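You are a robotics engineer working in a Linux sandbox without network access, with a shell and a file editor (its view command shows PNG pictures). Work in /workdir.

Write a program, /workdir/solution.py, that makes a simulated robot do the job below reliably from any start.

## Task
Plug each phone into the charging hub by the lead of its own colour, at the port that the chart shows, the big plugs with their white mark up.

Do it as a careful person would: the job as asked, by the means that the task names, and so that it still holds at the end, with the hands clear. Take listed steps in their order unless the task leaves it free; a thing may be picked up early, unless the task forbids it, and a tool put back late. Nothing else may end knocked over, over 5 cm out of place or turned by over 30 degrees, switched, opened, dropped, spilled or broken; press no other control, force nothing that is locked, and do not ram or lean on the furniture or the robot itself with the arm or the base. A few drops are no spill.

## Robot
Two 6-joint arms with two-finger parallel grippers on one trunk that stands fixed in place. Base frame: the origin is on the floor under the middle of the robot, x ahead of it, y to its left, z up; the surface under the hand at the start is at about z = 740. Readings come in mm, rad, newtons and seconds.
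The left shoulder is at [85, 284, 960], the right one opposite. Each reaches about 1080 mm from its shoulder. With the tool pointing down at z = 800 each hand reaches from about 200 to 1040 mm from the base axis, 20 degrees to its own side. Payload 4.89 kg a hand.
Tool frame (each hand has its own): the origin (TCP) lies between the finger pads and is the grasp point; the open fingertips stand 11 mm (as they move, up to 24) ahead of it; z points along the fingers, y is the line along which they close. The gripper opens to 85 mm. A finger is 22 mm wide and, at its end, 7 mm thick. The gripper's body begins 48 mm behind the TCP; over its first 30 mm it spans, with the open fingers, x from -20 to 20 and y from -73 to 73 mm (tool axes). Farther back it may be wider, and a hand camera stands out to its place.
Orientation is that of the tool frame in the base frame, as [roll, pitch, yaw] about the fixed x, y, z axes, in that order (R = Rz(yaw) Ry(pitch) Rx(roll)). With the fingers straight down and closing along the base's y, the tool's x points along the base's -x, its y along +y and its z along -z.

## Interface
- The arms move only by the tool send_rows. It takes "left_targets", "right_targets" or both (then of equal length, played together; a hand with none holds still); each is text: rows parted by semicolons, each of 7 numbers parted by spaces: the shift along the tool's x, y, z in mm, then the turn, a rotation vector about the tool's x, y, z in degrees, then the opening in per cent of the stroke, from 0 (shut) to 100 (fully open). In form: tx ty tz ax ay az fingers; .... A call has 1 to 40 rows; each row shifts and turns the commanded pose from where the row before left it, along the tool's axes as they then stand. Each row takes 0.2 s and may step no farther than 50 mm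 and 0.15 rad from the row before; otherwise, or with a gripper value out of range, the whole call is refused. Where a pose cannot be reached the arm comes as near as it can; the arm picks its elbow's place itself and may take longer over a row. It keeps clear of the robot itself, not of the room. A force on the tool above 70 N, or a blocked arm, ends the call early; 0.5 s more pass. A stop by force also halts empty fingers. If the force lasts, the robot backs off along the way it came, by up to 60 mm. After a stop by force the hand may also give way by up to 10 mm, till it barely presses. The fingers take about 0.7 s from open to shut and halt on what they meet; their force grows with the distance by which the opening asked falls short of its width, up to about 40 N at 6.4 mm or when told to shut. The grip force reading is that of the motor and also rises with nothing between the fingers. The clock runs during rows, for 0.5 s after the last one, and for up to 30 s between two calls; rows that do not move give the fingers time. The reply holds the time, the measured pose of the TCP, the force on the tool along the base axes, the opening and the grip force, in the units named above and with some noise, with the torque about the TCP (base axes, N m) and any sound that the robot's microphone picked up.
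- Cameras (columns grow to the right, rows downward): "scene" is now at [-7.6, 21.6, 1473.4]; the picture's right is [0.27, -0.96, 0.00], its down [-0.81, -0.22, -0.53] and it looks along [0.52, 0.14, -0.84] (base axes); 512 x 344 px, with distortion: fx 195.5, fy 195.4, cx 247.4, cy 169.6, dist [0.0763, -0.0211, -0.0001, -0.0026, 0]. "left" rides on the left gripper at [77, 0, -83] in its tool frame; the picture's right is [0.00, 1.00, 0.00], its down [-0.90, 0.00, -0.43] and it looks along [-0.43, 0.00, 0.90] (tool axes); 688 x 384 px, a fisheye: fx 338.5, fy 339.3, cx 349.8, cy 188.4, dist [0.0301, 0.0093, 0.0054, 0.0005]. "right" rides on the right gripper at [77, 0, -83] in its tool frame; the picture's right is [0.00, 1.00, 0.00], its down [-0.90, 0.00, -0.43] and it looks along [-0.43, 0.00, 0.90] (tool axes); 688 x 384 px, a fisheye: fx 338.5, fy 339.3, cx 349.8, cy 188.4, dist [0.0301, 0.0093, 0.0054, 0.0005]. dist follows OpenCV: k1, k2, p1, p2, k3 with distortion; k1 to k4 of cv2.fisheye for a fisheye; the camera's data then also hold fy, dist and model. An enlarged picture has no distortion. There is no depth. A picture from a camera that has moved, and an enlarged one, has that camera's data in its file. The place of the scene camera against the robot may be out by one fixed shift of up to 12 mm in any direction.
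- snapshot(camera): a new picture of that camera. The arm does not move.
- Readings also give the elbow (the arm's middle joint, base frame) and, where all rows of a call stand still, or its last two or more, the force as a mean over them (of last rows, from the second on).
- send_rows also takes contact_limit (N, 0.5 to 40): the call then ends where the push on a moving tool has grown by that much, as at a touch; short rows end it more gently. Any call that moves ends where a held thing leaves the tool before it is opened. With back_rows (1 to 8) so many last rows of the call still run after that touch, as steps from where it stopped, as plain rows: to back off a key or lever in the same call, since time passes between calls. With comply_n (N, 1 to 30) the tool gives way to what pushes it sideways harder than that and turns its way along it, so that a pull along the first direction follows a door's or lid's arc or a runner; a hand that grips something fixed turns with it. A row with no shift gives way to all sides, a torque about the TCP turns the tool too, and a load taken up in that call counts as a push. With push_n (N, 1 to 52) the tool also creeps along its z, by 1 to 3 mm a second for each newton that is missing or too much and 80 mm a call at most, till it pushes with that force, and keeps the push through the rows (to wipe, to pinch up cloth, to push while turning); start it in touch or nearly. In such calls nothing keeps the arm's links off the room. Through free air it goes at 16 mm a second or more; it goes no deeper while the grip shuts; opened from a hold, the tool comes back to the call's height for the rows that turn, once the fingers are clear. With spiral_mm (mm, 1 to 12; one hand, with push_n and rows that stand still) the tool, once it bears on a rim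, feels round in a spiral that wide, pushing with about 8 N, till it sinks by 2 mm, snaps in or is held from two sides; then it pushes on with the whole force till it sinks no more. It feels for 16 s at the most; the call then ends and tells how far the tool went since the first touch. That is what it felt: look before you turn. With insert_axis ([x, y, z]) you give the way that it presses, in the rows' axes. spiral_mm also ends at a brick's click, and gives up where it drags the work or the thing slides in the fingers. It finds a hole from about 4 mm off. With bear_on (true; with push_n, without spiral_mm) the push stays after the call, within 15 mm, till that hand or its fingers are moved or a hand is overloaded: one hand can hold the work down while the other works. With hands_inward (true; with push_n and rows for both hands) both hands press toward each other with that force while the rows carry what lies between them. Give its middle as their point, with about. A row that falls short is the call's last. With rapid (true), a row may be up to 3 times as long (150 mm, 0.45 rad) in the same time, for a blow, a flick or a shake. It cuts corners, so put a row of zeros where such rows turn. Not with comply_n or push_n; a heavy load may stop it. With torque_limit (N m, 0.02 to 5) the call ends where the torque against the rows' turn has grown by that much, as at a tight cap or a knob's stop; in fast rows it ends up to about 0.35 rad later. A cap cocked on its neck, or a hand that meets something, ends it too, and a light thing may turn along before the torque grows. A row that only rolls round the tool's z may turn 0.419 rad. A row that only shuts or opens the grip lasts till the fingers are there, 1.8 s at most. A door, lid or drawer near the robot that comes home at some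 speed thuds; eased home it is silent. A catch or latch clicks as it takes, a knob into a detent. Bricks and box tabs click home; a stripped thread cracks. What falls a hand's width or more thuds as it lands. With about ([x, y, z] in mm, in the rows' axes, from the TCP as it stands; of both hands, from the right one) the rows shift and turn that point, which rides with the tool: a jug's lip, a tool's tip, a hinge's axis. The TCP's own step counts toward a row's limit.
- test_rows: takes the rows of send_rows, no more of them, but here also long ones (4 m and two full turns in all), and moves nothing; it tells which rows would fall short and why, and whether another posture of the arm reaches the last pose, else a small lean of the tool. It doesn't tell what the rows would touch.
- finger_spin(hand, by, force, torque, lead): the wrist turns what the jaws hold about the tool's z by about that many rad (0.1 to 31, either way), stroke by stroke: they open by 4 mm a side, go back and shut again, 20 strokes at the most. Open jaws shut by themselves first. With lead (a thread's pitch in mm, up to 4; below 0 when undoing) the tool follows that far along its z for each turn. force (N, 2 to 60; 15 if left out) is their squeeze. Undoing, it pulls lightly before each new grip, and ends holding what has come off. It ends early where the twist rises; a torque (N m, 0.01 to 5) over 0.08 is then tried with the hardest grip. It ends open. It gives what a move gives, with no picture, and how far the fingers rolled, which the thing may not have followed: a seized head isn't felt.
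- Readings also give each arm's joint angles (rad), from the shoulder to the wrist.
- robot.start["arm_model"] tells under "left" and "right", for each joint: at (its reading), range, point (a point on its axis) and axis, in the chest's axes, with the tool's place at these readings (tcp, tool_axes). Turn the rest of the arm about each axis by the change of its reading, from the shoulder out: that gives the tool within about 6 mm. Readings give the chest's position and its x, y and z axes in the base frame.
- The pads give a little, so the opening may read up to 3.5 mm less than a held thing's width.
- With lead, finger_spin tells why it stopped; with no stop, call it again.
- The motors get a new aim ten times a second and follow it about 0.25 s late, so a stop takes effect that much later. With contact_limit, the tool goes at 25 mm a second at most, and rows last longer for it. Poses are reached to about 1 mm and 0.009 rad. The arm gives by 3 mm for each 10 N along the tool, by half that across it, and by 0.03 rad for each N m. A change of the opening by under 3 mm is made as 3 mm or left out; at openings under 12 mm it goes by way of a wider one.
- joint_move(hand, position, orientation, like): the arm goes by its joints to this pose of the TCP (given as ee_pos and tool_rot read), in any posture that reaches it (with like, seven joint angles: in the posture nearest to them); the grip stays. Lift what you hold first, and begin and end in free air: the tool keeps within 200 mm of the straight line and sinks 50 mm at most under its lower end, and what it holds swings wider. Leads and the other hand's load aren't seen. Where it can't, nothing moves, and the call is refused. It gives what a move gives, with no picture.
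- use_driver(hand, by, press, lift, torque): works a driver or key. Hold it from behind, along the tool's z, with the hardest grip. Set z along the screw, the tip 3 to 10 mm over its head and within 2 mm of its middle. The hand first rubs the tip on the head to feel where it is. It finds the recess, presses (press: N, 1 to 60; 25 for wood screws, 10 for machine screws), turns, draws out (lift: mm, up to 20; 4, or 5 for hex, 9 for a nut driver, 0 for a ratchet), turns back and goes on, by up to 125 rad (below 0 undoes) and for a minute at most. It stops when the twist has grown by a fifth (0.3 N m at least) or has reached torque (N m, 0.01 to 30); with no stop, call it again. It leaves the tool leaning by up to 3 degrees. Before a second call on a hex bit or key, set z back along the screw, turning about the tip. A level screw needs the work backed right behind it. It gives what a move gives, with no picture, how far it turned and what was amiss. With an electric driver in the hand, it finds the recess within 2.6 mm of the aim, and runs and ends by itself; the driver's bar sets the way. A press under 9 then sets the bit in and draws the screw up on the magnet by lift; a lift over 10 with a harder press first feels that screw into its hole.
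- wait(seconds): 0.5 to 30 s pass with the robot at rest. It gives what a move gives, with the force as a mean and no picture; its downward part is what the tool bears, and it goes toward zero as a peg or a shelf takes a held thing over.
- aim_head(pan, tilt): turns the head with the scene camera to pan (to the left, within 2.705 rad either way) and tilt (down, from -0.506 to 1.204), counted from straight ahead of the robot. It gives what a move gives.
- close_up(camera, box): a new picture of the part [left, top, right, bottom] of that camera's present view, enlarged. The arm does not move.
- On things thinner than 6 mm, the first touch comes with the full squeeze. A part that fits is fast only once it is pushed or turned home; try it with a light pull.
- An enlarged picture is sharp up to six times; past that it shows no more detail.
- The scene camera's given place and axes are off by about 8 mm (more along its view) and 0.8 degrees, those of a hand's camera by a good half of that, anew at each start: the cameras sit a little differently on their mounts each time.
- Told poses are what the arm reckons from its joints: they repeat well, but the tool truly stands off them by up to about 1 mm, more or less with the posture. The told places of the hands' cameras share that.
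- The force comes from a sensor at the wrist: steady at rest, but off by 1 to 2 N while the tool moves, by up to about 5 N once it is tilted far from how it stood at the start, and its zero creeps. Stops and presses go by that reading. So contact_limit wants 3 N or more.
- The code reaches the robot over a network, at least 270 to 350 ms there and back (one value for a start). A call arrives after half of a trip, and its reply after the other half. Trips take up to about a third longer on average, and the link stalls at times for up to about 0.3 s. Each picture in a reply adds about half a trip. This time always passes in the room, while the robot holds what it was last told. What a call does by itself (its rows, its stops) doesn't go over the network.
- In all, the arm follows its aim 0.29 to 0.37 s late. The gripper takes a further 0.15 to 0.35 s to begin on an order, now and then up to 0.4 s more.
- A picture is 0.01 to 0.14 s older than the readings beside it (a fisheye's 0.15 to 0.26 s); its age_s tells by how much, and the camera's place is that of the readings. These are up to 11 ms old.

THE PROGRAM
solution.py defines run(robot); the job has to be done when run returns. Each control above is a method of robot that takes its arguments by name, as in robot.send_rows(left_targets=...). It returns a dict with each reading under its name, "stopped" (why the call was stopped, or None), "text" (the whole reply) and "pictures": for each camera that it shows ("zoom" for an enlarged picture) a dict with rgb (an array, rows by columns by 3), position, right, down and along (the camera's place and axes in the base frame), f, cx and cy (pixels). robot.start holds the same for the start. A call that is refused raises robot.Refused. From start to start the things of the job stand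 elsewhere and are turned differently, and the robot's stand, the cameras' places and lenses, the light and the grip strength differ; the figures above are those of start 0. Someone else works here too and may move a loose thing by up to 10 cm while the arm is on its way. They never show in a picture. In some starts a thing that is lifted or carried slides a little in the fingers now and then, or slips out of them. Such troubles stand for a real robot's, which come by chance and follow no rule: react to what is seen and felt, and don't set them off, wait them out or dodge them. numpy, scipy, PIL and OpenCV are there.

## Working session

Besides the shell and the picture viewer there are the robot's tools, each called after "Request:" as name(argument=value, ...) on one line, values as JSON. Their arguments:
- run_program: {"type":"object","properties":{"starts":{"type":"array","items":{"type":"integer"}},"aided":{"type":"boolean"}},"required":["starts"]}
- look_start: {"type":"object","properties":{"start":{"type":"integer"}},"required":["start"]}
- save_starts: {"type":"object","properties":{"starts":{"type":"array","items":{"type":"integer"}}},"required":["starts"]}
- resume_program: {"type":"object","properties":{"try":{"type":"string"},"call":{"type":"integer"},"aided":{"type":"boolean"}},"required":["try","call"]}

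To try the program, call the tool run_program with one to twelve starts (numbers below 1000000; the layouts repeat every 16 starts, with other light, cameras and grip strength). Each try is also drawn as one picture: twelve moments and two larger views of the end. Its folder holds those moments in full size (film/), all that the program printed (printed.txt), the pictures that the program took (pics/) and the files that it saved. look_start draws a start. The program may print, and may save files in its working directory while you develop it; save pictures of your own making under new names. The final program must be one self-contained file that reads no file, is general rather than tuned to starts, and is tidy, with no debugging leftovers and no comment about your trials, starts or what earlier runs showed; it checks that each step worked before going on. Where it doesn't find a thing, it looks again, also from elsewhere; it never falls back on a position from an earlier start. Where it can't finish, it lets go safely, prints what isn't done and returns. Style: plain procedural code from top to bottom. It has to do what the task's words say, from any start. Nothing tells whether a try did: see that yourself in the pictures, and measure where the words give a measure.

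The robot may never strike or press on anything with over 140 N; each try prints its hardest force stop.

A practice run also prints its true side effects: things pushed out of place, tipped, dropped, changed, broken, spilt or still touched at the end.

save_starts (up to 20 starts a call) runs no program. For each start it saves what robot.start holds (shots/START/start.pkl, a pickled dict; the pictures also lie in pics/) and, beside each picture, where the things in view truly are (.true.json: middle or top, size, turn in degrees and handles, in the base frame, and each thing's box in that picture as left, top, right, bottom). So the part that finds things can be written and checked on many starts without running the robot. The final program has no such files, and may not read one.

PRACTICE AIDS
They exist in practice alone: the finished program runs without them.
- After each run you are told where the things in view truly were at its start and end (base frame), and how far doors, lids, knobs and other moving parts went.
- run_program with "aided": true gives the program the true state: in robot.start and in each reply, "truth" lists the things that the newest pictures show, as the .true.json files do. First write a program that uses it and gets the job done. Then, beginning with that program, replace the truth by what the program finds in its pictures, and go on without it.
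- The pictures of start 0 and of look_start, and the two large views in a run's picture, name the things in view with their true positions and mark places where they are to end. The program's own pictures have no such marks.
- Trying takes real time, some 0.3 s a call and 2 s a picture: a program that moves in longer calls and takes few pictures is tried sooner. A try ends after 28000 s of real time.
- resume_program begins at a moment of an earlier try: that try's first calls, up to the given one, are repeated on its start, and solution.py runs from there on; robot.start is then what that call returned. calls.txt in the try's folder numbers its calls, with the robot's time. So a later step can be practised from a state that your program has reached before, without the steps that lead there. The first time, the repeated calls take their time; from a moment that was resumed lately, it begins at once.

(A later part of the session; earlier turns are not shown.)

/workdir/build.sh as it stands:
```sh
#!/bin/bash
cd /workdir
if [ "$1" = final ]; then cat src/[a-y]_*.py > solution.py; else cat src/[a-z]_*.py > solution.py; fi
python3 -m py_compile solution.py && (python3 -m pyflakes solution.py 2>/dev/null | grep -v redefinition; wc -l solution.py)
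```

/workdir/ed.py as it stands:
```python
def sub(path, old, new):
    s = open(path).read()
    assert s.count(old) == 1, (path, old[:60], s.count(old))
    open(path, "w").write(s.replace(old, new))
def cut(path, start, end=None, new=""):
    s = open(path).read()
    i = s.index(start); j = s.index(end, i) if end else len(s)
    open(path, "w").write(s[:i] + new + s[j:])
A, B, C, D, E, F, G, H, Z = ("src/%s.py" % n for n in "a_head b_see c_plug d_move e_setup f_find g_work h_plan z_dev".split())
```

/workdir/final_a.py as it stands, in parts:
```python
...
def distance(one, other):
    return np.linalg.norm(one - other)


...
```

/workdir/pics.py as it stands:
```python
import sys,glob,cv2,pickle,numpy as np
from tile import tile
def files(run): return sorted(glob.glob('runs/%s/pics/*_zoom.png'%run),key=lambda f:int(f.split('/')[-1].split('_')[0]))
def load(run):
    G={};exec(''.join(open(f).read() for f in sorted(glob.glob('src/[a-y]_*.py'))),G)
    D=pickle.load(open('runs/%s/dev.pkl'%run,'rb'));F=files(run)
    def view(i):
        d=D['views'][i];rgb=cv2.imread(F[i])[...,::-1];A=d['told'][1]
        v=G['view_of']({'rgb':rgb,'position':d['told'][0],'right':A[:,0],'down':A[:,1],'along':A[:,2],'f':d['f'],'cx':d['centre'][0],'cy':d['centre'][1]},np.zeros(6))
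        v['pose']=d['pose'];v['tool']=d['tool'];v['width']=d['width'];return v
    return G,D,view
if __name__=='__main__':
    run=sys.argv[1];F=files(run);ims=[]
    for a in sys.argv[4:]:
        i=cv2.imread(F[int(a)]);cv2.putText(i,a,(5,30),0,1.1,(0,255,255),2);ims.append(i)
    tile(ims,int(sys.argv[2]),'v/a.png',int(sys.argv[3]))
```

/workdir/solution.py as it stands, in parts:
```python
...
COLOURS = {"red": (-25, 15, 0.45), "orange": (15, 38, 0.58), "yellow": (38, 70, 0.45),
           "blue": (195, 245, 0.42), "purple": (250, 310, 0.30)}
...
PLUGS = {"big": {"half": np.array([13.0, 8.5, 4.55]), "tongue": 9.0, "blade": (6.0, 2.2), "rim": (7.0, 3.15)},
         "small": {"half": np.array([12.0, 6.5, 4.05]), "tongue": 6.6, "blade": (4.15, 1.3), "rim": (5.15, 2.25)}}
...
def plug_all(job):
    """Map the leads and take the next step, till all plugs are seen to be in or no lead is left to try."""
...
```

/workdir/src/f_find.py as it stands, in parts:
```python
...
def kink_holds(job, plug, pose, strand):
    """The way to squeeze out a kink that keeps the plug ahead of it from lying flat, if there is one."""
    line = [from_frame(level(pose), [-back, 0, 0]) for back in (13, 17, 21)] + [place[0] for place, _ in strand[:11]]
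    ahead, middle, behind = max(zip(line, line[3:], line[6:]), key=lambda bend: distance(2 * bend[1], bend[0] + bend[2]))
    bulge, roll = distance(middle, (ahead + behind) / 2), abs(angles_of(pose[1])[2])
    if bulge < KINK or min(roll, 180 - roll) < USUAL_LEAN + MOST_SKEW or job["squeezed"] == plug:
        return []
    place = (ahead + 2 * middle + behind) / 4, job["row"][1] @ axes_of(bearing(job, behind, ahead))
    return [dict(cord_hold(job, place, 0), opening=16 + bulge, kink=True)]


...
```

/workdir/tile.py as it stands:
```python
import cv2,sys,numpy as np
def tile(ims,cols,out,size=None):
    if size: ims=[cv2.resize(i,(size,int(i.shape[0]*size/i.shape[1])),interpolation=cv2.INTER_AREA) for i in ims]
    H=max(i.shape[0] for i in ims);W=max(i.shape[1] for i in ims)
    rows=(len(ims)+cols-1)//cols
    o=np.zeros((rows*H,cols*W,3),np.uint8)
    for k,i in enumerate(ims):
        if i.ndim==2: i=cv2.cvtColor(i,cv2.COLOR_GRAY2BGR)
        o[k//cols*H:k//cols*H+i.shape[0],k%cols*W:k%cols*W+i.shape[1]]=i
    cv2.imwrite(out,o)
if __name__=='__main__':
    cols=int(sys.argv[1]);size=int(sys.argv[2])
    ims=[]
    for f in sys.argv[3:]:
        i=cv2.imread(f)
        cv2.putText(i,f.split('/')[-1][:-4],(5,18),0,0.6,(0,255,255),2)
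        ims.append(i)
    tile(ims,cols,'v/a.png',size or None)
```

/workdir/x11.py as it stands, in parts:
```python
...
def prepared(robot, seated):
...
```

```bash
cd /workdir && cat > x14.py <<'EOF'

def _run(robot):
    part = "red", "small"
    job = prepared(robot, [(c, k) for c in COLOURS for k in PLUGS if (c, k) != part])
    job["tries"]["red"] = 8
    _check = check_seated
    def only_red(job):
        job["unchecked"] &= {("red", "big"), ("red", "small")}
        _check(job)
    globals()["check_seated"] = only_red
    plug_all(job)
EOF
./build.sh final; python3 chk.py | grep -v "unused local\|shadows"; cat src/[a-z]_*.py x11.py x14.py > solution.py
```

```text
1627 solution.py
unused globals {'run'}
job keys missing set() unused set()
max line 121
```

Request:
resume_program(try="043_start4099", call=864)

```text
start 4099: the program ran to its end; ended at 2078 s after 69 calls; force stops 0; side effects: none; picture: runs/050_start4099/film.png
truly, at the start (base frame, mm): red lead middle [293.0, 137.0, 742.0]; big red plug middle [407.0, 172.0, 744.0], turned -95.0 degrees; small red plug middle [399.0, 82.0, 744.0], turned -95.0 degrees; yellow lead middle [293.0, -168.0, 744.0]; big yellow plug middle [411.0, -144.0, 744.0], turned -100.0 degrees; small yellow plug middle [394.0, -232.0, 744.0], turned -101.0 degrees; blue lead middle [383.0, 250.0, 742.0]; big blue plug middle [494.0, 295.0, 744.0], turned -90.0 degrees; small blue plug middle [493.0, 205.0, 744.0], turned -90.0 degrees; orange lead middle [345.0, 38.0, 742.0]; big orange plug middle [467.0, 61.0, 744.0], turned -107.0 degrees; small orange plug middle [440.0, -25.0, 744.0], turned -107.0 degrees; purple lead middle [354.0, -131.0, 742.0]; big purple plug middle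 [467.0, -91.0, 744.0], turned -93.0 degrees; small purple plug middle [462.0, -181.0, 744.0], turned -93.0 degrees
truly, at the end (base frame, mm): red lead middle [426.0, 191.0, 771.0]; big red plug middle [517.0, 86.0, 772.0], turned -91.0 degrees; small red plug middle [517.0, 290.0, 772.0], turned -90.0 degrees; yellow lead middle [438.0, 101.0, 756.0]; big yellow plug middle [517.0, 14.0, 772.0], turned -91.0 degrees; small yellow plug middle [517.0, 200.0, 772.0], turned -88.0 degrees; blue lead middle [419.0, 12.0, 756.0]; big blue plug middle [517.0, 122.0, 772.0], turned -90.0 degrees; small blue plug middle [517.0, -100.0, 772.0], turned -91.0 degrees; orange lead middle [422.0, -76.0, 755.0]; big orange plug middle [517.0, 50.0, 772.0], turned -88.0 degrees; small orange plug middle [517.0, -190.0, 772.0], turned -90.0 degrees; purple lead middle [426.0, -151.0, 757.0]; big purple plug middle [517.0, -22.0, 772.0], turned -90.0 degrees; small purple plug middle [517.0, -280.0, 772.0], turned -90.0 degrees; boxed phone middle [385.0, -617.0, 748.0], turned 0.0 degrees
time 2077.8 seated 10 tries {'red': 10}
```

```bash
cd /workdir && python3 - <<'EOF'
from ed import *
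sub(F,'''    ahead, middle, behind = max(zip(line, line[3:], line[6:]), key=lambda bend: distance(2 * bend[1], bend[0] + bend[2]))
''','''    bends = zip(line, line[3:], line[6:])
    ahead, middle, behind = max(bends, key=lambda bend: distance(2 * bend[1], bend[0] + bend[2]))
''')
EOF
./build.sh final; python3 chk.py | grep -v "unused local\|shadows"; cp solution.py final_b.py; rm -rf src_v050; cp -r src src_v050; md5sum solution.py; diff final_a.py final_b.py
```

```text
1628 solution.py
unused globals {'run'}
job keys missing set() unused set()
max line 120
fae2f72faaea43788cf2fd8fa3ed2ffb  solution.py
46c46,49
< ON_EDGE = 33.0            # roll from which a plug is taken by its faces
---
> ON_EDGE = 42.0            # roll from which a plug is taken by its faces
> MOST_SKEW = 18.0          # roll against the pads of a plug that is taken by its sides
> USUAL_LEAN = 12.0         # of the hand toward a rolled plug, unless that leaves more skew
> KINK = 2.2                # bulge of a finger's width of cord
758a762
>         "squeezed": None,                        # the plug whose kink was the last thing taken
1011c1015,1016
<     lean = np.clip(roll - turn, -12, 12) * (abs(roll - turn) > 5)
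---
>     most_lean = USUAL_LEAN if on_edge else max(USUAL_LEAN, abs(roll - turn) - MOST_SKEW)
>     lean = np.clip(roll - turn, -most_lean, most_lean) * (abs(roll - turn) > 5)
1022,1024c1027,1041
< def cord_holds(job, strand):
<     return [{"pose": place, "opening": 14.0, "depth": to_frame(job["row"], place[0])[2] + 3, "width": None, "turn": 0,
<              "back": 25 + 4 * i, "ready": False} for i, (place, shows) in enumerate(strand[:-4]) if shows]
---
> def cord_hold(job, place, back):
>     return {"pose": place, "opening": 14.0, "depth": to_frame(job["row"], place[0])[2] + 3, "width": None, "turn": 0,
>             "back": back, "ready": False}
> 
> 
> def kink_holds(job, plug, pose, strand):
>     """The way to squeeze out a kink that keeps the plug ahead of it from lying flat, if there is one."""
>     line = [from_frame(level(pose), [-back, 0, 0]) for back in (13, 17, 21)] + [place[0] for place, _ in strand[:11]]
>     bends = zip(line, line[3:], line[6:])
>     ahead, middle, behind = max(bends, key=lambda bend: distance(2 * bend[1], bend[0] + bend[2]))
>     bulge, roll = distance(middle, (ahead + behind) / 2), abs(angles_of(pose[1])[2])
>     if bulge < KINK or min(roll, 180 - roll) < USUAL_LEAN + MOST_SKEW or job["squeezed"] == plug:
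>         return []
>     place = (ahead + 2 * middle + behind) / 4, job["row"][1] @ axes_of(bearing(job, behind, ahead))
>     return [dict(cord_hold(job, place, 0), opening=16 + bulge, kink=True)]
1051c1068,1069
<     holds = (body_holds(kind, pose) if kind in PLUGS else []) + cord_holds(job, strand)
---
>     holds = kink_holds(job, part, pose, strand) + body_holds(kind, pose) if kind in PLUGS else []
>     holds += [cord_hold(job, place, 25 + 4 * i) for i, (place, shows) in enumerate(strand[:-4]) if shows]
1397c1415
<     mark is left, so that its lead is turned over from the other end.
---
>     mark is left, so that its lead is turned over from the other end. A kink is only squeezed.
1412c1430
<     if hold is None or kind == "big" and abs(job["rolls"][colour]) > most_roll:
---
>     if hold is None or kind == "big" and abs(job["rolls"][colour]) > most_roll and "kink" not in hold:
1418a1437,1440
>         return None
>     job["squeezed"] = part if "kink" in hold else None
>     if job["squeezed"]:
>         let_go(job, hand)
```

Request:
run_program(starts=[4115,4112,4114,4117,4118,4121,4122,4123,4124,4125,4126,4127])

```text
start 4115: the program ran to its end; ended at 1018 s after 425 calls; force stops 0; side effects: none; picture: runs/051_start4115/film.png
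truly, at the start (base frame, mm): red lead middle [293.0, 137.0, 742.0]; big red plug middle [407.0, 172.0, 744.0], turned -95.0 degrees; small red plug middle [399.0, 82.0, 744.0], turned -95.0 degrees; yellow lead middle [293.0, -168.0, 744.0]; big yellow plug middle [411.0, -144.0, 744.0], turned -100.0 degrees; small yellow plug middle [394.0, -232.0, 744.0], turned -101.0 degrees; blue lead middle [383.0, 250.0, 742.0]; big blue plug middle [494.0, 295.0, 744.0], turned -90.0 degrees; small blue plug middle [493.0, 205.0, 744.0], turned -90.0 degrees; orange lead middle [345.0, 38.0, 742.0]; big orange plug middle [467.0, 61.0, 744.0], turned -107.0 degrees; small orange plug middle [440.0, -25.0, 744.0], turned -107.0 degrees; purple lead middle [354.0, -131.0, 742.0]; big purple plug middle [467.0, -91.0, 744.0], turned -93.0 degrees; small purple plug middle [462.0, -181.0, 744.0], turned -93.0 degrees
truly, at the end (base frame, mm): red lead middle [425.0, 187.0, 770.0]; big red plug middle [517.0, 86.0, 772.0], turned -90.0 degrees; small red plug middle [517.0, 290.0, 772.0], turned -90.0 degrees; yellow lead middle [436.0, 95.0, 756.0]; big yellow plug middle [517.0, 14.0, 772.0], turned -90.0 degrees; small yellow plug middle [517.0, 200.0, 772.0], turned -88.0 degrees; blue lead middle [419.0, 10.0, 756.0]; big blue plug middle [517.0, 122.0, 772.0], turned -90.0 degrees; small blue plug middle [517.0, -100.0, 772.0], turned -90.0 degrees; orange lead middle [422.0, -75.0, 755.0]; big orange plug middle [517.0, 50.0, 772.0], turned -90.0 degrees; small orange plug middle [517.0, -190.0, 772.0], turned -91.0 degrees; purple lead middle [426.0, -151.0, 758.0]; big purple plug middle [517.0, -22.0, 772.0], turned -90.0 degrees; small purple plug middle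 [517.0, -280.0, 772.0], turned -90.0 degrees; boxed phone middle [385.0, -617.0, 748.0], turned 0.0 degrees
Chart: red 2, orange 3, yellow 4, blue 1, purple 5
All ten plugs are in.

start 4112: the program ran to its end; ended at 1188 s after 484 calls; force stops 0; side effects: none; picture: runs/051_start4112/film.png
truly, at the start (base frame, mm): red lead middle [412.0, 190.0, 744.0]; big red plug middle [515.0, 245.0, 745.0], turned -83.0 degrees; small red plug middle [528.0, 160.0, 745.0], turned -84.0 degrees; yellow lead middle [488.0, -110.0, 742.0]; big yellow plug middle [607.0, -95.0, 744.0], turned -105.0 degrees; small yellow plug middle [583.0, -182.0, 744.0], turned -105.0 degrees; blue lead middle [418.0, 316.0, 742.0]; big blue plug middle [494.0, 409.0, 744.0], turned -61.0 degrees; small blue plug middle [537.0, 330.0, 744.0], turned -61.0 degrees; orange lead middle [467.0, 189.0, 743.0]; big orange plug middle [584.0, 163.0, 744.0], turned -126.0 degrees; small orange plug middle [530.0, 89.0, 744.0], turned -123.0 degrees; purple lead middle [355.0, -21.0, 742.0]; big purple plug middle [442.0, 60.0, 744.0], turned -69.0 degrees; small purple plug middle [474.0, -24.0, 744.0], turned -69.0 degrees
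truly, at the end (base frame, mm): red lead middle [535.0, 241.0, 771.0]; big red plug middle [617.0, 137.0, 773.0], turned -91.0 degrees; small red plug middle [617.0, 339.0, 772.0], turned -89.0 degrees; yellow lead middle [535.0, 149.0, 757.0]; big yellow plug middle [617.0, 64.0, 772.0], turned -90.0 degrees; small yellow plug middle [617.0, 250.0, 772.0], turned -89.0 degrees; blue lead middle [519.0, 66.0, 758.0]; big blue plug middle [617.0, 172.0, 772.0], turned -90.0 degrees; small blue plug middle [617.0, -50.0, 772.0], turned -90.0 degrees; orange lead middle [523.0, -15.0, 755.0]; big orange plug middle [617.0, 100.0, 772.0], turned -90.0 degrees; small orange plug middle [617.0, -140.0, 772.0], turned -91.0 degrees; purple lead middle [526.0, -101.0, 755.0]; big purple plug middle [617.0, 28.0, 772.0], turned -89.0 degrees; small purple plug middle [617.0, -230.0, 772.0], turned -90.0 degrees; boxed phone middle [485.0, -567.0, 748.0], turned 0.0 degrees
Chart: red 2, orange 3, yellow 4, blue 1, purple 5
All ten plugs are in.

start 4114: the program ran to its end; ended at 999 s after 425 calls; force stops 0; side effects: none; picture: runs/051_start4114/film.png
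truly, at the start (base frame, mm): red lead middle [428.0, 98.0, 742.0]; big red plug middle [545.0, 124.0, 744.0], turned -99.0 degrees; small red plug middle [530.0, 35.0, 744.0], turned -99.0 degrees; yellow lead middle [409.0, -285.0, 743.0]; big yellow plug middle [525.0, -311.0, 745.0], turned -124.0 degrees; small yellow plug middle [474.0, -385.0, 744.0], turned -124.0 degrees; blue lead middle [383.0, 290.0, 742.0]; big blue plug middle [499.0, 263.0, 744.0], turned -125.0 degrees; small blue plug middle [447.0, 190.0, 744.0], turned -125.0 degrees; orange lead middle [382.0, -113.0, 742.0]; big orange plug middle [444.0, -11.0, 744.0], turned -53.0 degrees; small orange plug middle [498.0, -83.0, 744.0], turned -53.0 degrees; purple lead middle [420.0, -259.0, 744.0]; big purple plug middle [506.0, -177.0, 744.0], turned -70.0 degrees; small purple plug middle [541.0, -262.0, 744.0], turned -69.0 degrees; cable packet middle [585.0, -672.0, 750.0], turned -2.0 degrees
truly, at the end (base frame, mm): red lead middle [478.0, 140.0, 770.0]; big red plug middle [567.0, 36.0, 772.0], turned -91.0 degrees; small red plug middle [567.0, 240.0, 772.0], turned -90.0 degrees; yellow lead middle [484.0, 46.0, 758.0]; big yellow plug middle [567.0, -36.0, 772.0], turned -91.0 degrees; small yellow plug middle [567.0, 150.0, 772.0], turned -89.0 degrees; blue lead middle [469.0, -37.0, 757.0]; big blue plug middle [567.0, 72.0, 772.0], turned -89.0 degrees; small blue plug middle [567.0, -150.0, 772.0], turned -90.0 degrees; orange lead middle [473.0, -120.0, 754.0]; big orange plug middle [567.0, 0.0, 772.0], turned -90.0 degrees; small orange plug middle [567.0, -240.0, 772.0], turned -91.0 degrees; purple lead middle [475.0, -200.0, 758.0]; big purple plug middle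 [567.0, -72.0, 772.0], turned -89.0 degrees; small purple plug middle [567.0, -330.0, 772.0], turned -90.0 degrees; boxed phone middle [435.0, -667.0, 748.0], turned 0.0 degrees
Chart: red 2, orange 3, yellow 4, blue 1, purple 5
All ten plugs are in.

start 4117: the program ran to its end; ended at 1098 s after 474 calls; force stops 0; side effects: none; picture: runs/051_start4117/film.png
truly, at the start (base frame, mm): red lead middle [315.0, 139.0, 742.0]; big red plug middle [421.0, 193.0, 744.0], turned -85.0 degrees; small red plug middle [429.0, 103.0, 744.0], turned -85.0 degrees; yellow lead middle [300.0, -300.0, 742.0]; big yellow plug middle [416.0, -270.0, 744.0], turned -98.0 degrees; small yellow plug middle [403.0, -360.0, 744.0], turned -98.0 degrees; blue lead middle [317.0, 269.0, 742.0]; big blue plug middle [424.0, 322.0, 744.0], turned -86.0 degrees; small blue plug middle [430.0, 232.0, 744.0], turned -86.0 degrees; orange lead middle [336.0, 36.0, 742.0]; big orange plug middle [454.0, 66.0, 744.0], turned -97.0 degrees; small orange plug middle [437.0, -23.0, 744.0], turned -95.0 degrees; purple lead middle [264.0, -37.0, 743.0]; big purple plug middle [377.0, -2.0, 745.0], turned -97.0 degrees; small purple plug middle [372.0, -94.0, 744.0], turned -96.0 degrees
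truly, at the end (base frame, mm): red lead middle [425.0, 185.0, 770.0]; big red plug middle [517.0, 86.0, 772.0], turned -91.0 degrees; small red plug middle [517.0, 290.0, 772.0], turned -90.0 degrees; yellow lead middle [425.0, 107.0, 773.0]; big yellow plug middle [517.0, 15.0, 772.0], turned -91.0 degrees; small yellow plug middle [517.0, 200.0, 772.0], turned -90.0 degrees; blue lead middle [419.0, 10.0, 755.0]; big blue plug middle [517.0, 122.0, 772.0], turned -90.0 degrees; small blue plug middle [517.0, -100.0, 772.0], turned -91.0 degrees; orange lead middle [422.0, -70.0, 754.0]; big orange plug middle [517.0, 50.0, 772.0], turned -89.0 degrees; small orange plug middle [517.0, -189.0, 772.0], turned -92.0 degrees; purple lead middle [426.0, -150.0, 757.0]; big purple plug middle [517.0, -22.0, 772.0], turned -89.0 degrees; small purple plug middle [517.0, -280.0, 772.0], turned -91.0 degrees; boxed phone middle [385.0, -617.0, 748.0], turned 0.0 degrees
Chart: red 2, orange 3, yellow 4, blue 1, purple 5
All ten plugs are in.

start 4118: the program ran to its end; ended at 1023 s after 427 calls; force stops 0; side effects: none; picture: runs/051_start4118/film.png
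truly, at the start (base frame, mm): red lead middle [346.0, 28.0, 742.0]; big red plug middle [455.0, 77.0, 744.0], turned -88.0 degrees; small red plug middle [458.0, -13.0, 744.0], turned -88.0 degrees; yellow lead middle [378.0, -444.0, 742.0]; big yellow plug middle [482.0, -384.0, 744.0], turned -82.0 degrees; small yellow plug middle [493.0, -474.0, 744.0], turned -82.0 degrees; blue lead middle [405.0, 228.0, 742.0]; big blue plug middle [523.0, 241.0, 744.0], turned -106.0 degrees; small blue plug middle [498.0, 154.0, 744.0], turned -106.0 degrees; orange lead middle [343.0, -67.0, 742.0]; big orange plug middle [472.0, -46.0, 744.0], turned -93.0 degrees; small orange plug middle [433.0, -120.0, 744.0], turned -94.0 degrees; purple lead middle [381.0, -185.0, 742.0]; big purple plug middle [499.0, -208.0, 744.0], turned -119.0 degrees; small purple plug middle [449.0, -282.0, 744.0], turned -123.0 degrees; cable packet middle [585.0, -722.0, 750.0], turned -2.0 degrees
truly, at the end (base frame, mm): red lead middle [477.0, 84.0, 770.0]; big red plug middle [567.0, -14.0, 772.0], turned -91.0 degrees; small red plug middle [567.0, 190.0, 772.0], turned -89.0 degrees; yellow lead middle [485.0, 0.0, 758.0]; big yellow plug middle [567.0, -86.0, 772.0], turned -91.0 degrees; small yellow plug middle [567.0, 100.0, 772.0], turned -89.0 degrees; blue lead middle [469.0, -87.0, 758.0]; big blue plug middle [567.0, 22.0, 772.0], turned -90.0 degrees; small blue plug middle [567.0, -200.0, 773.0], turned -90.0 degrees; orange lead middle [472.0, -170.0, 754.0]; big orange plug middle [567.0, -50.0, 772.0], turned -90.0 degrees; small orange plug middle [567.0, -290.0, 772.0], turned -91.0 degrees; purple lead middle [476.0, -250.0, 758.0]; big purple plug middle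 [567.0, -122.0, 772.0], turned -89.0 degrees; small purple plug middle [567.0, -380.0, 772.0], turned -90.0 degrees; boxed phone middle [435.0, -717.0, 748.0], turned 0.0 degrees
Chart: red 2, orange 3, yellow 4, blue 1, purple 5
All ten plugs are in.

start 4121: the program ran to its end; ended at 1021 s after 426 calls; force stops 0; side effects: none; picture: runs/051_start4121/film.png
truly, at the start (base frame, mm): red lead middle [292.0, 158.0, 742.0]; big red plug middle [409.0, 185.0, 744.0], turned -99.0 degrees; small red plug middle [394.0, 96.0, 744.0], turned -99.0 degrees; yellow lead middle [306.0, -171.0, 744.0]; big yellow plug middle [416.0, -141.0, 744.0], turned -103.0 degrees; small yellow plug middle [413.0, -236.0, 744.0], turned -101.0 degrees; blue lead middle [381.0, 307.0, 742.0]; big blue plug middle [479.0, 376.0, 744.0], turned -77.0 degrees; small blue plug middle [498.0, 288.0, 744.0], turned -77.0 degrees; orange lead middle [370.0, 115.0, 743.0]; big orange plug middle [486.0, 146.0, 744.0], turned -97.0 degrees; small orange plug middle [475.0, 57.0, 744.0], turned -97.0 degrees; purple lead middle [271.0, -76.0, 742.0]; big purple plug middle [387.0, -71.0, 744.0], turned -110.0 degrees; small purple plug middle [359.0, -164.0, 744.0], turned -112.0 degrees
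truly, at the end (base frame, mm): red lead middle [429.0, 184.0, 770.0]; big red plug middle [517.0, 86.0, 773.0], turned -91.0 degrees; small red plug middle [517.0, 290.0, 772.0], turned -89.0 degrees; yellow lead middle [436.0, 100.0, 755.0]; big yellow plug middle [517.0, 14.0, 772.0], turned -90.0 degrees; small yellow plug middle [517.0, 199.0, 772.0], turned -88.0 degrees; blue lead middle [419.0, 14.0, 756.0]; big blue plug middle [517.0, 122.0, 772.0], turned -90.0 degrees; small blue plug middle [517.0, -100.0, 772.0], turned -90.0 degrees; orange lead middle [423.0, -66.0, 755.0]; big orange plug middle [517.0, 50.0, 772.0], turned -90.0 degrees; small orange plug middle [517.0, -190.0, 772.0], turned -91.0 degrees; purple lead middle [426.0, -150.0, 755.0]; big purple plug middle [517.0, -22.0, 772.0], turned -90.0 degrees; small purple plug middle [517.0, -280.0, 772.0], turned -90.0 degrees; boxed phone middle [385.0, -617.0, 748.0], turned 0.0 degrees
Chart: red 2, orange 3, yellow 4, blue 1, purple 5
All ten plugs are in.

start 4122: the program ran to its end; ended at 1043 s after 464 calls; force stops 0; side effects: none; picture: runs/051_start4122/film.png
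truly, at the start (base frame, mm): red lead middle [298.0, 113.0, 744.0]; big red plug middle [420.0, 100.0, 745.0], turned -119.0 degrees; small red plug middle [365.0, 12.0, 745.0], turned -121.0 degrees; yellow lead middle [260.0, -218.0, 742.0]; big yellow plug middle [380.0, -213.0, 744.0], turned -110.0 degrees; small yellow plug middle [349.0, -298.0, 744.0], turned -110.0 degrees; blue lead middle [351.0, 182.0, 743.0]; big blue plug middle [411.0, 285.0, 744.0], turned -52.0 degrees; small blue plug middle [466.0, 214.0, 744.0], turned -52.0 degrees; orange lead middle [353.0, 6.0, 742.0]; big orange plug middle [465.0, 47.0, 744.0], turned -92.0 degrees; small orange plug middle [462.0, -43.0, 744.0], turned -92.0 degrees; purple lead middle [282.0, -113.0, 742.0]; big purple plug middle [391.0, -63.0, 744.0], turned -87.0 degrees; small purple plug middle [395.0, -153.0, 744.0], turned -87.0 degrees
truly, at the end (base frame, mm): red lead middle [427.0, 177.0, 768.0]; big red plug middle [517.0, 86.0, 772.0], turned -91.0 degrees; small red plug middle [517.0, 290.0, 772.0], turned -90.0 degrees; yellow lead middle [425.0, 104.0, 772.0]; big yellow plug middle [517.0, 14.0, 772.0], turned -90.0 degrees; small yellow plug middle [517.0, 200.0, 772.0], turned -89.0 degrees; blue lead middle [419.0, 12.0, 754.0]; big blue plug middle [517.0, 122.0, 772.0], turned -89.0 degrees; small blue plug middle [517.0, -100.0, 772.0], turned -91.0 degrees; orange lead middle [422.0, -69.0, 754.0]; big orange plug middle [517.0, 50.0, 772.0], turned -89.0 degrees; small orange plug middle [517.0, -189.0, 772.0], turned -92.0 degrees; purple lead middle [425.0, -150.0, 758.0]; big purple plug middle [517.0, -22.0, 772.0], turned -90.0 degrees; small purple plug middle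 [517.0, -280.0, 772.0], turned -91.0 degrees; boxed phone middle [385.0, -617.0, 748.0], turned 0.0 degrees
Chart: red 2, orange 3, yellow 4, blue 1, purple 5
All ten plugs are in.

start 4123: the program ran to its end; ended at 1103 s after 470 calls; force stops 0; side effects: none; picture: runs/051_start4123/film.png
truly, at the start (base frame, mm): red lead middle [279.0, 133.0, 742.0]; big red plug middle [398.0, 150.0, 744.0], turned -104.0 degrees; small red plug middle [376.0, 63.0, 744.0], turned -104.0 degrees; yellow lead middle [376.0, -228.0, 742.0]; big yellow plug middle [480.0, -169.0, 744.0], turned -83.0 degrees; small yellow plug middle [491.0, -258.0, 744.0], turned -83.0 degrees; blue lead middle [304.0, 315.0, 742.0]; big blue plug middle [392.0, 395.0, 744.0], turned -70.0 degrees; small blue plug middle [423.0, 311.0, 744.0], turned -70.0 degrees; orange lead middle [367.0, -28.0, 742.0]; big orange plug middle [482.0, 4.0, 744.0], turned -96.0 degrees; small orange plug middle [472.0, -85.0, 744.0], turned -96.0 degrees; purple lead middle [292.0, -61.0, 743.0]; big purple plug middle [411.0, -57.0, 744.0], turned -110.0 degrees; small purple plug middle [380.0, -141.0, 744.0], turned -110.0 degrees
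truly, at the end (base frame, mm): red lead middle [425.0, 231.0, 770.0]; big red plug middle [517.0, 136.0, 772.0], turned -90.0 degrees; small red plug middle [517.0, 340.0, 772.0], turned -89.0 degrees; yellow lead middle [424.0, 149.0, 769.0]; big yellow plug middle [517.0, 64.0, 772.0], turned -90.0 degrees; small yellow plug middle [517.0, 250.0, 772.0], turned -89.0 degrees; blue lead middle [419.0, 62.0, 755.0]; big blue plug middle [517.0, 172.0, 772.0], turned -89.0 degrees; small blue plug middle [517.0, -50.0, 772.0], turned -90.0 degrees; orange lead middle [422.0, -18.0, 755.0]; big orange plug middle [517.0, 100.0, 772.0], turned -90.0 degrees; small orange plug middle [517.0, -140.0, 772.0], turned -91.0 degrees; purple lead middle [426.0, -99.0, 755.0]; big purple plug middle [517.0, 28.0, 772.0], turned -89.0 degrees; small purple plug middle [517.0, -230.0, 772.0], turned -90.0 degrees; boxed phone middle [385.0, -567.0, 748.0], turned 0.0 degrees
Chart: red 2, orange 3, yellow 4, blue 1, purple 5
All ten plugs are in.

start 4124: the program ran to its end; ended at 1114 s after 451 calls; force stops 0; side effects: none; picture: runs/051_start4124/film.png
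truly, at the start (base frame, mm): red lead middle [426.0, 220.0, 743.0]; big red plug middle [548.0, 224.0, 744.0], turned -115.0 degrees; small red plug middle [510.0, 143.0, 744.0], turned -115.0 degrees; yellow lead middle [346.0, -105.0, 742.0]; big yellow plug middle [465.0, -97.0, 744.0], turned -108.0 degrees; small yellow plug middle [436.0, -182.0, 744.0], turned -108.0 degrees; blue lead middle [341.0, 221.0, 742.0]; big blue plug middle [440.0, 288.0, 744.0], turned -78.0 degrees; small blue plug middle [458.0, 200.0, 744.0], turned -78.0 degrees; orange lead middle [400.0, 47.0, 742.0]; big orange plug middle [513.0, 83.0, 744.0], turned -95.0 degrees; small orange plug middle [506.0, -7.0, 744.0], turned -95.0 degrees; purple lead middle [401.0, 32.0, 742.0]; big purple plug middle [520.0, 37.0, 744.0], turned -109.0 degrees; small purple plug middle [490.0, -48.0, 744.0], turned -110.0 degrees
truly, at the end (base frame, mm): red lead middle [475.0, 231.0, 771.0]; big red plug middle [567.0, 136.0, 772.0], turned -90.0 degrees; small red plug middle [567.0, 340.0, 772.0], turned -89.0 degrees; yellow lead middle [475.0, 154.0, 774.0]; big yellow plug middle [567.0, 64.0, 772.0], turned -90.0 degrees; small yellow plug middle [567.0, 250.0, 772.0], turned -90.0 degrees; blue lead middle [469.0, 65.0, 755.0]; big blue plug middle [567.0, 172.0, 772.0], turned -90.0 degrees; small blue plug middle [567.0, -50.0, 772.0], turned -90.0 degrees; orange lead middle [472.0, -18.0, 754.0]; big orange plug middle [567.0, 100.0, 772.0], turned -90.0 degrees; small orange plug middle [567.0, -140.0, 772.0], turned -91.0 degrees; purple lead middle [476.0, -101.0, 757.0]; big purple plug middle [567.0, 28.0, 772.0], turned -89.0 degrees; small purple plug middle [567.0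, -230.0, 772.0], turned -91.0 degrees; boxed phone middle [435.0, -567.0, 748.0], turned 0.0 degrees
Chart: red 2, orange 3, yellow 4, blue 1, purple 5
All ten plugs are in.

start 4125: the program ran to its end; ended at 1228 s after 516 calls; force stops 0; side effects: none; picture: runs/051_start4125/film.png
truly, at the start (base frame, mm): red lead middle [284.0, 128.0, 744.0]; big red plug middle [397.0, 167.0, 744.0], turned -93.0 degrees; small red plug middle [392.0, 77.0, 744.0], turned -93.0 degrees; yellow lead middle [361.0, -250.0, 742.0]; big yellow plug middle [480.0, -233.0, 744.0], turned -103.0 degrees; small yellow plug middle [458.0, -320.0, 744.0], turned -104.0 degrees; blue lead middle [323.0, 185.0, 742.0]; big blue plug middle [437.0, 222.0, 744.0], turned -94.0 degrees; small blue plug middle [430.0, 132.0, 744.0], turned -94.0 degrees; orange lead middle [365.0, -13.0, 742.0]; big orange plug middle [468.0, 48.0, 744.0], turned -81.0 degrees; small orange plug middle [481.0, -41.0, 744.0], turned -81.0 degrees; purple lead middle [385.0, -148.0, 742.0]; big purple plug middle [493.0, -98.0, 744.0], turned -86.0 degrees; small purple plug middle [498.0, -188.0, 744.0], turned -87.0 degrees
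truly, at the end (base frame, mm): red lead middle [434.0, 188.0, 768.0]; big red plug middle [517.0, 86.0, 772.0], turned -91.0 degrees; small red plug middle [517.0, 290.0, 772.0], turned -89.0 degrees; yellow lead middle [437.0, 93.0, 758.0]; big yellow plug middle [517.0, 14.0, 772.0], turned -90.0 degrees; small yellow plug middle [517.0, 200.0, 772.0], turned -89.0 degrees; blue lead middle [420.0, 21.0, 756.0]; big blue plug middle [517.0, 122.0, 772.0], turned -90.0 degrees; small blue plug middle [517.0, -100.0, 772.0], turned -90.0 degrees; orange lead middle [423.0, -71.0, 753.0]; big orange plug middle [517.0, 50.0, 772.0], turned -89.0 degrees; small orange plug middle [517.0, -190.0, 772.0], turned -90.0 degrees; purple lead middle [426.0, -152.0, 759.0]; big purple plug middle [517.0, -22.0, 772.0], turned -90.0 degrees; small purple plug middle [516.0, -280.0, 773.0], turned -91.0 degrees; boxed phone middle [385.0, -617.0, 748.0], turned 0.0 degrees
Chart: red 2, orange 3, yellow 4, blue 1, purple 5
All ten plugs are in.

start 4126: the program ran to its end; ended at 990 s after 429 calls; force stops 0; side effects: none; picture: runs/051_start4126/film.png
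truly, at the start (base frame, mm): red lead middle [317.0, 214.0, 742.0]; big red plug middle [434.0, 187.0, 744.0], turned -125.0 degrees; small red plug middle [382.0, 113.0, 744.0], turned -125.0 degrees; yellow lead middle [371.0, -309.0, 742.0]; big yellow plug middle [488.0, -282.0, 744.0], turned -99.0 degrees; small yellow plug middle [474.0, -371.0, 744.0], turned -99.0 degrees; blue lead middle [319.0, 305.0, 744.0]; big blue plug middle [439.0, 330.0, 744.0], turned -96.0 degrees; small blue plug middle [419.0, 257.0, 744.0], turned -92.0 degrees; orange lead middle [361.0, 59.0, 742.0]; big orange plug middle [484.0, 61.0, 744.0], turned -116.0 degrees; small orange plug middle [445.0, -20.0, 744.0], turned -116.0 degrees; purple lead middle [317.0, -145.0, 742.0]; big purple plug middle [429.0, -102.0, 744.0], turned -91.0 degrees; small purple plug middle [427.0, -192.0, 744.0], turned -91.0 degrees
truly, at the end (base frame, mm): red lead middle [425.0, 181.0, 770.0]; big red plug middle [517.0, 86.0, 772.0], turned -90.0 degrees; small red plug middle [517.0, 290.0, 773.0], turned -90.0 degrees; yellow lead middle [435.0, 98.0, 758.0]; big yellow plug middle [517.0, 14.0, 772.0], turned -90.0 degrees; small yellow plug middle [517.0, 200.0, 772.0], turned -89.0 degrees; blue lead middle [419.0, 13.0, 757.0]; big blue plug middle [517.0, 122.0, 772.0], turned -90.0 degrees; small blue plug middle [517.0, -100.0, 773.0], turned -90.0 degrees; orange lead middle [423.0, -74.0, 754.0]; big orange plug middle [517.0, 50.0, 772.0], turned -90.0 degrees; small orange plug middle [517.0, -190.0, 772.0], turned -91.0 degrees; purple lead middle [426.0, -150.0, 757.0]; big purple plug middle [517.0, -22.0, 772.0], turned -90.0 degrees; small purple plug middle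 [517.0, -280.0, 772.0], turned -90.0 degrees; boxed phone middle [385.0, -617.0, 748.0], turned 0.0 degrees
Chart: red 2, orange 3, yellow 4, blue 1, purple 5
All ten plugs are in.

start 4127: the program ran to its end; ended at 1034 s after 450 calls; force stops 0; side effects: none; picture: runs/051_start4127/film.png
truly, at the start (base frame, mm): red lead middle [285.0, 12.0, 742.0]; big red plug middle [378.0, 88.0, 744.0], turned -73.0 degrees; small red plug middle [404.0, 2.0, 744.0], turned -73.0 degrees; yellow lead middle [390.0, -308.0, 742.0]; big yellow plug middle [481.0, -230.0, 744.0], turned -71.0 degrees; small yellow plug middle [509.0, -315.0, 744.0], turned -71.0 degrees; blue lead middle [364.0, 234.0, 742.0]; big blue plug middle [432.0, 332.0, 744.0], turned -57.0 degrees; small blue plug middle [481.0, 256.0, 744.0], turned -57.0 degrees; orange lead middle [337.0, 122.0, 744.0]; big orange plug middle [449.0, 165.0, 744.0], turned -93.0 degrees; small orange plug middle [444.0, 75.0, 744.0], turned -93.0 degrees; purple lead middle [386.0, -97.0, 742.0]; big purple plug middle [503.0, -71.0, 744.0], turned -100.0 degrees; small purple plug middle [487.0, -160.0, 744.0], turned -100.0 degrees
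truly, at the end (base frame, mm): red lead middle [432.0, 194.0, 770.0]; big red plug middle [517.0, 86.0, 772.0], turned -91.0 degrees; small red plug middle [517.0, 290.0, 772.0], turned -90.0 degrees; yellow lead middle [436.0, 102.0, 758.0]; big yellow plug middle [517.0, 14.0, 772.0], turned -90.0 degrees; small yellow plug middle [517.0, 200.0, 772.0], turned -88.0 degrees; blue lead middle [419.0, 13.0, 756.0]; big blue plug middle [517.0, 122.0, 772.0], turned -90.0 degrees; small blue plug middle [517.0, -100.0, 772.0], turned -90.0 degrees; orange lead middle [422.0, -71.0, 755.0]; big orange plug middle [517.0, 50.0, 772.0], turned -90.0 degrees; small orange plug middle [517.0, -190.0, 772.0], turned -91.0 degrees; purple lead middle [425.0, -150.0, 758.0]; big purple plug middle [517.0, -22.0, 772.0], turned -90.0 degrees; small purple plug middle [517.0, -280.0, 773.0], turned -91.0 degrees; boxed phone middle [385.0, -617.0, 748.0], turned 0.0 degrees
Chart: red 2, orange 3, yellow 4, blue 1, purple 5
All ten plugs are in.
```

```bash
cd /workdir; cat last.py; python3 last.py 051 10 4115 4112 4114 4117 4118 4121 4122 4123 4124 4125 4126 4127
```

```text
import sys,cv2
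from pics import files
from tile import tile
ims=[]
for s in sys.argv[3:]:
    for f in files(sys.argv[1]+'_start'+s)[-int(sys.argv[2]):]:
        i=cv2.imread(f);h,w=i.shape[:2];i=i[int(h*.3):,int(w*.2):int(w*.8)].copy()
        i=cv2.resize(i,(160,187),interpolation=cv2.INTER_AREA);cv2.putText(i,s,(3,16),0,.55,(255,255,255),2);ims.append(i)
tile(ims,int(sys.argv[2]),'v/a.png')
```

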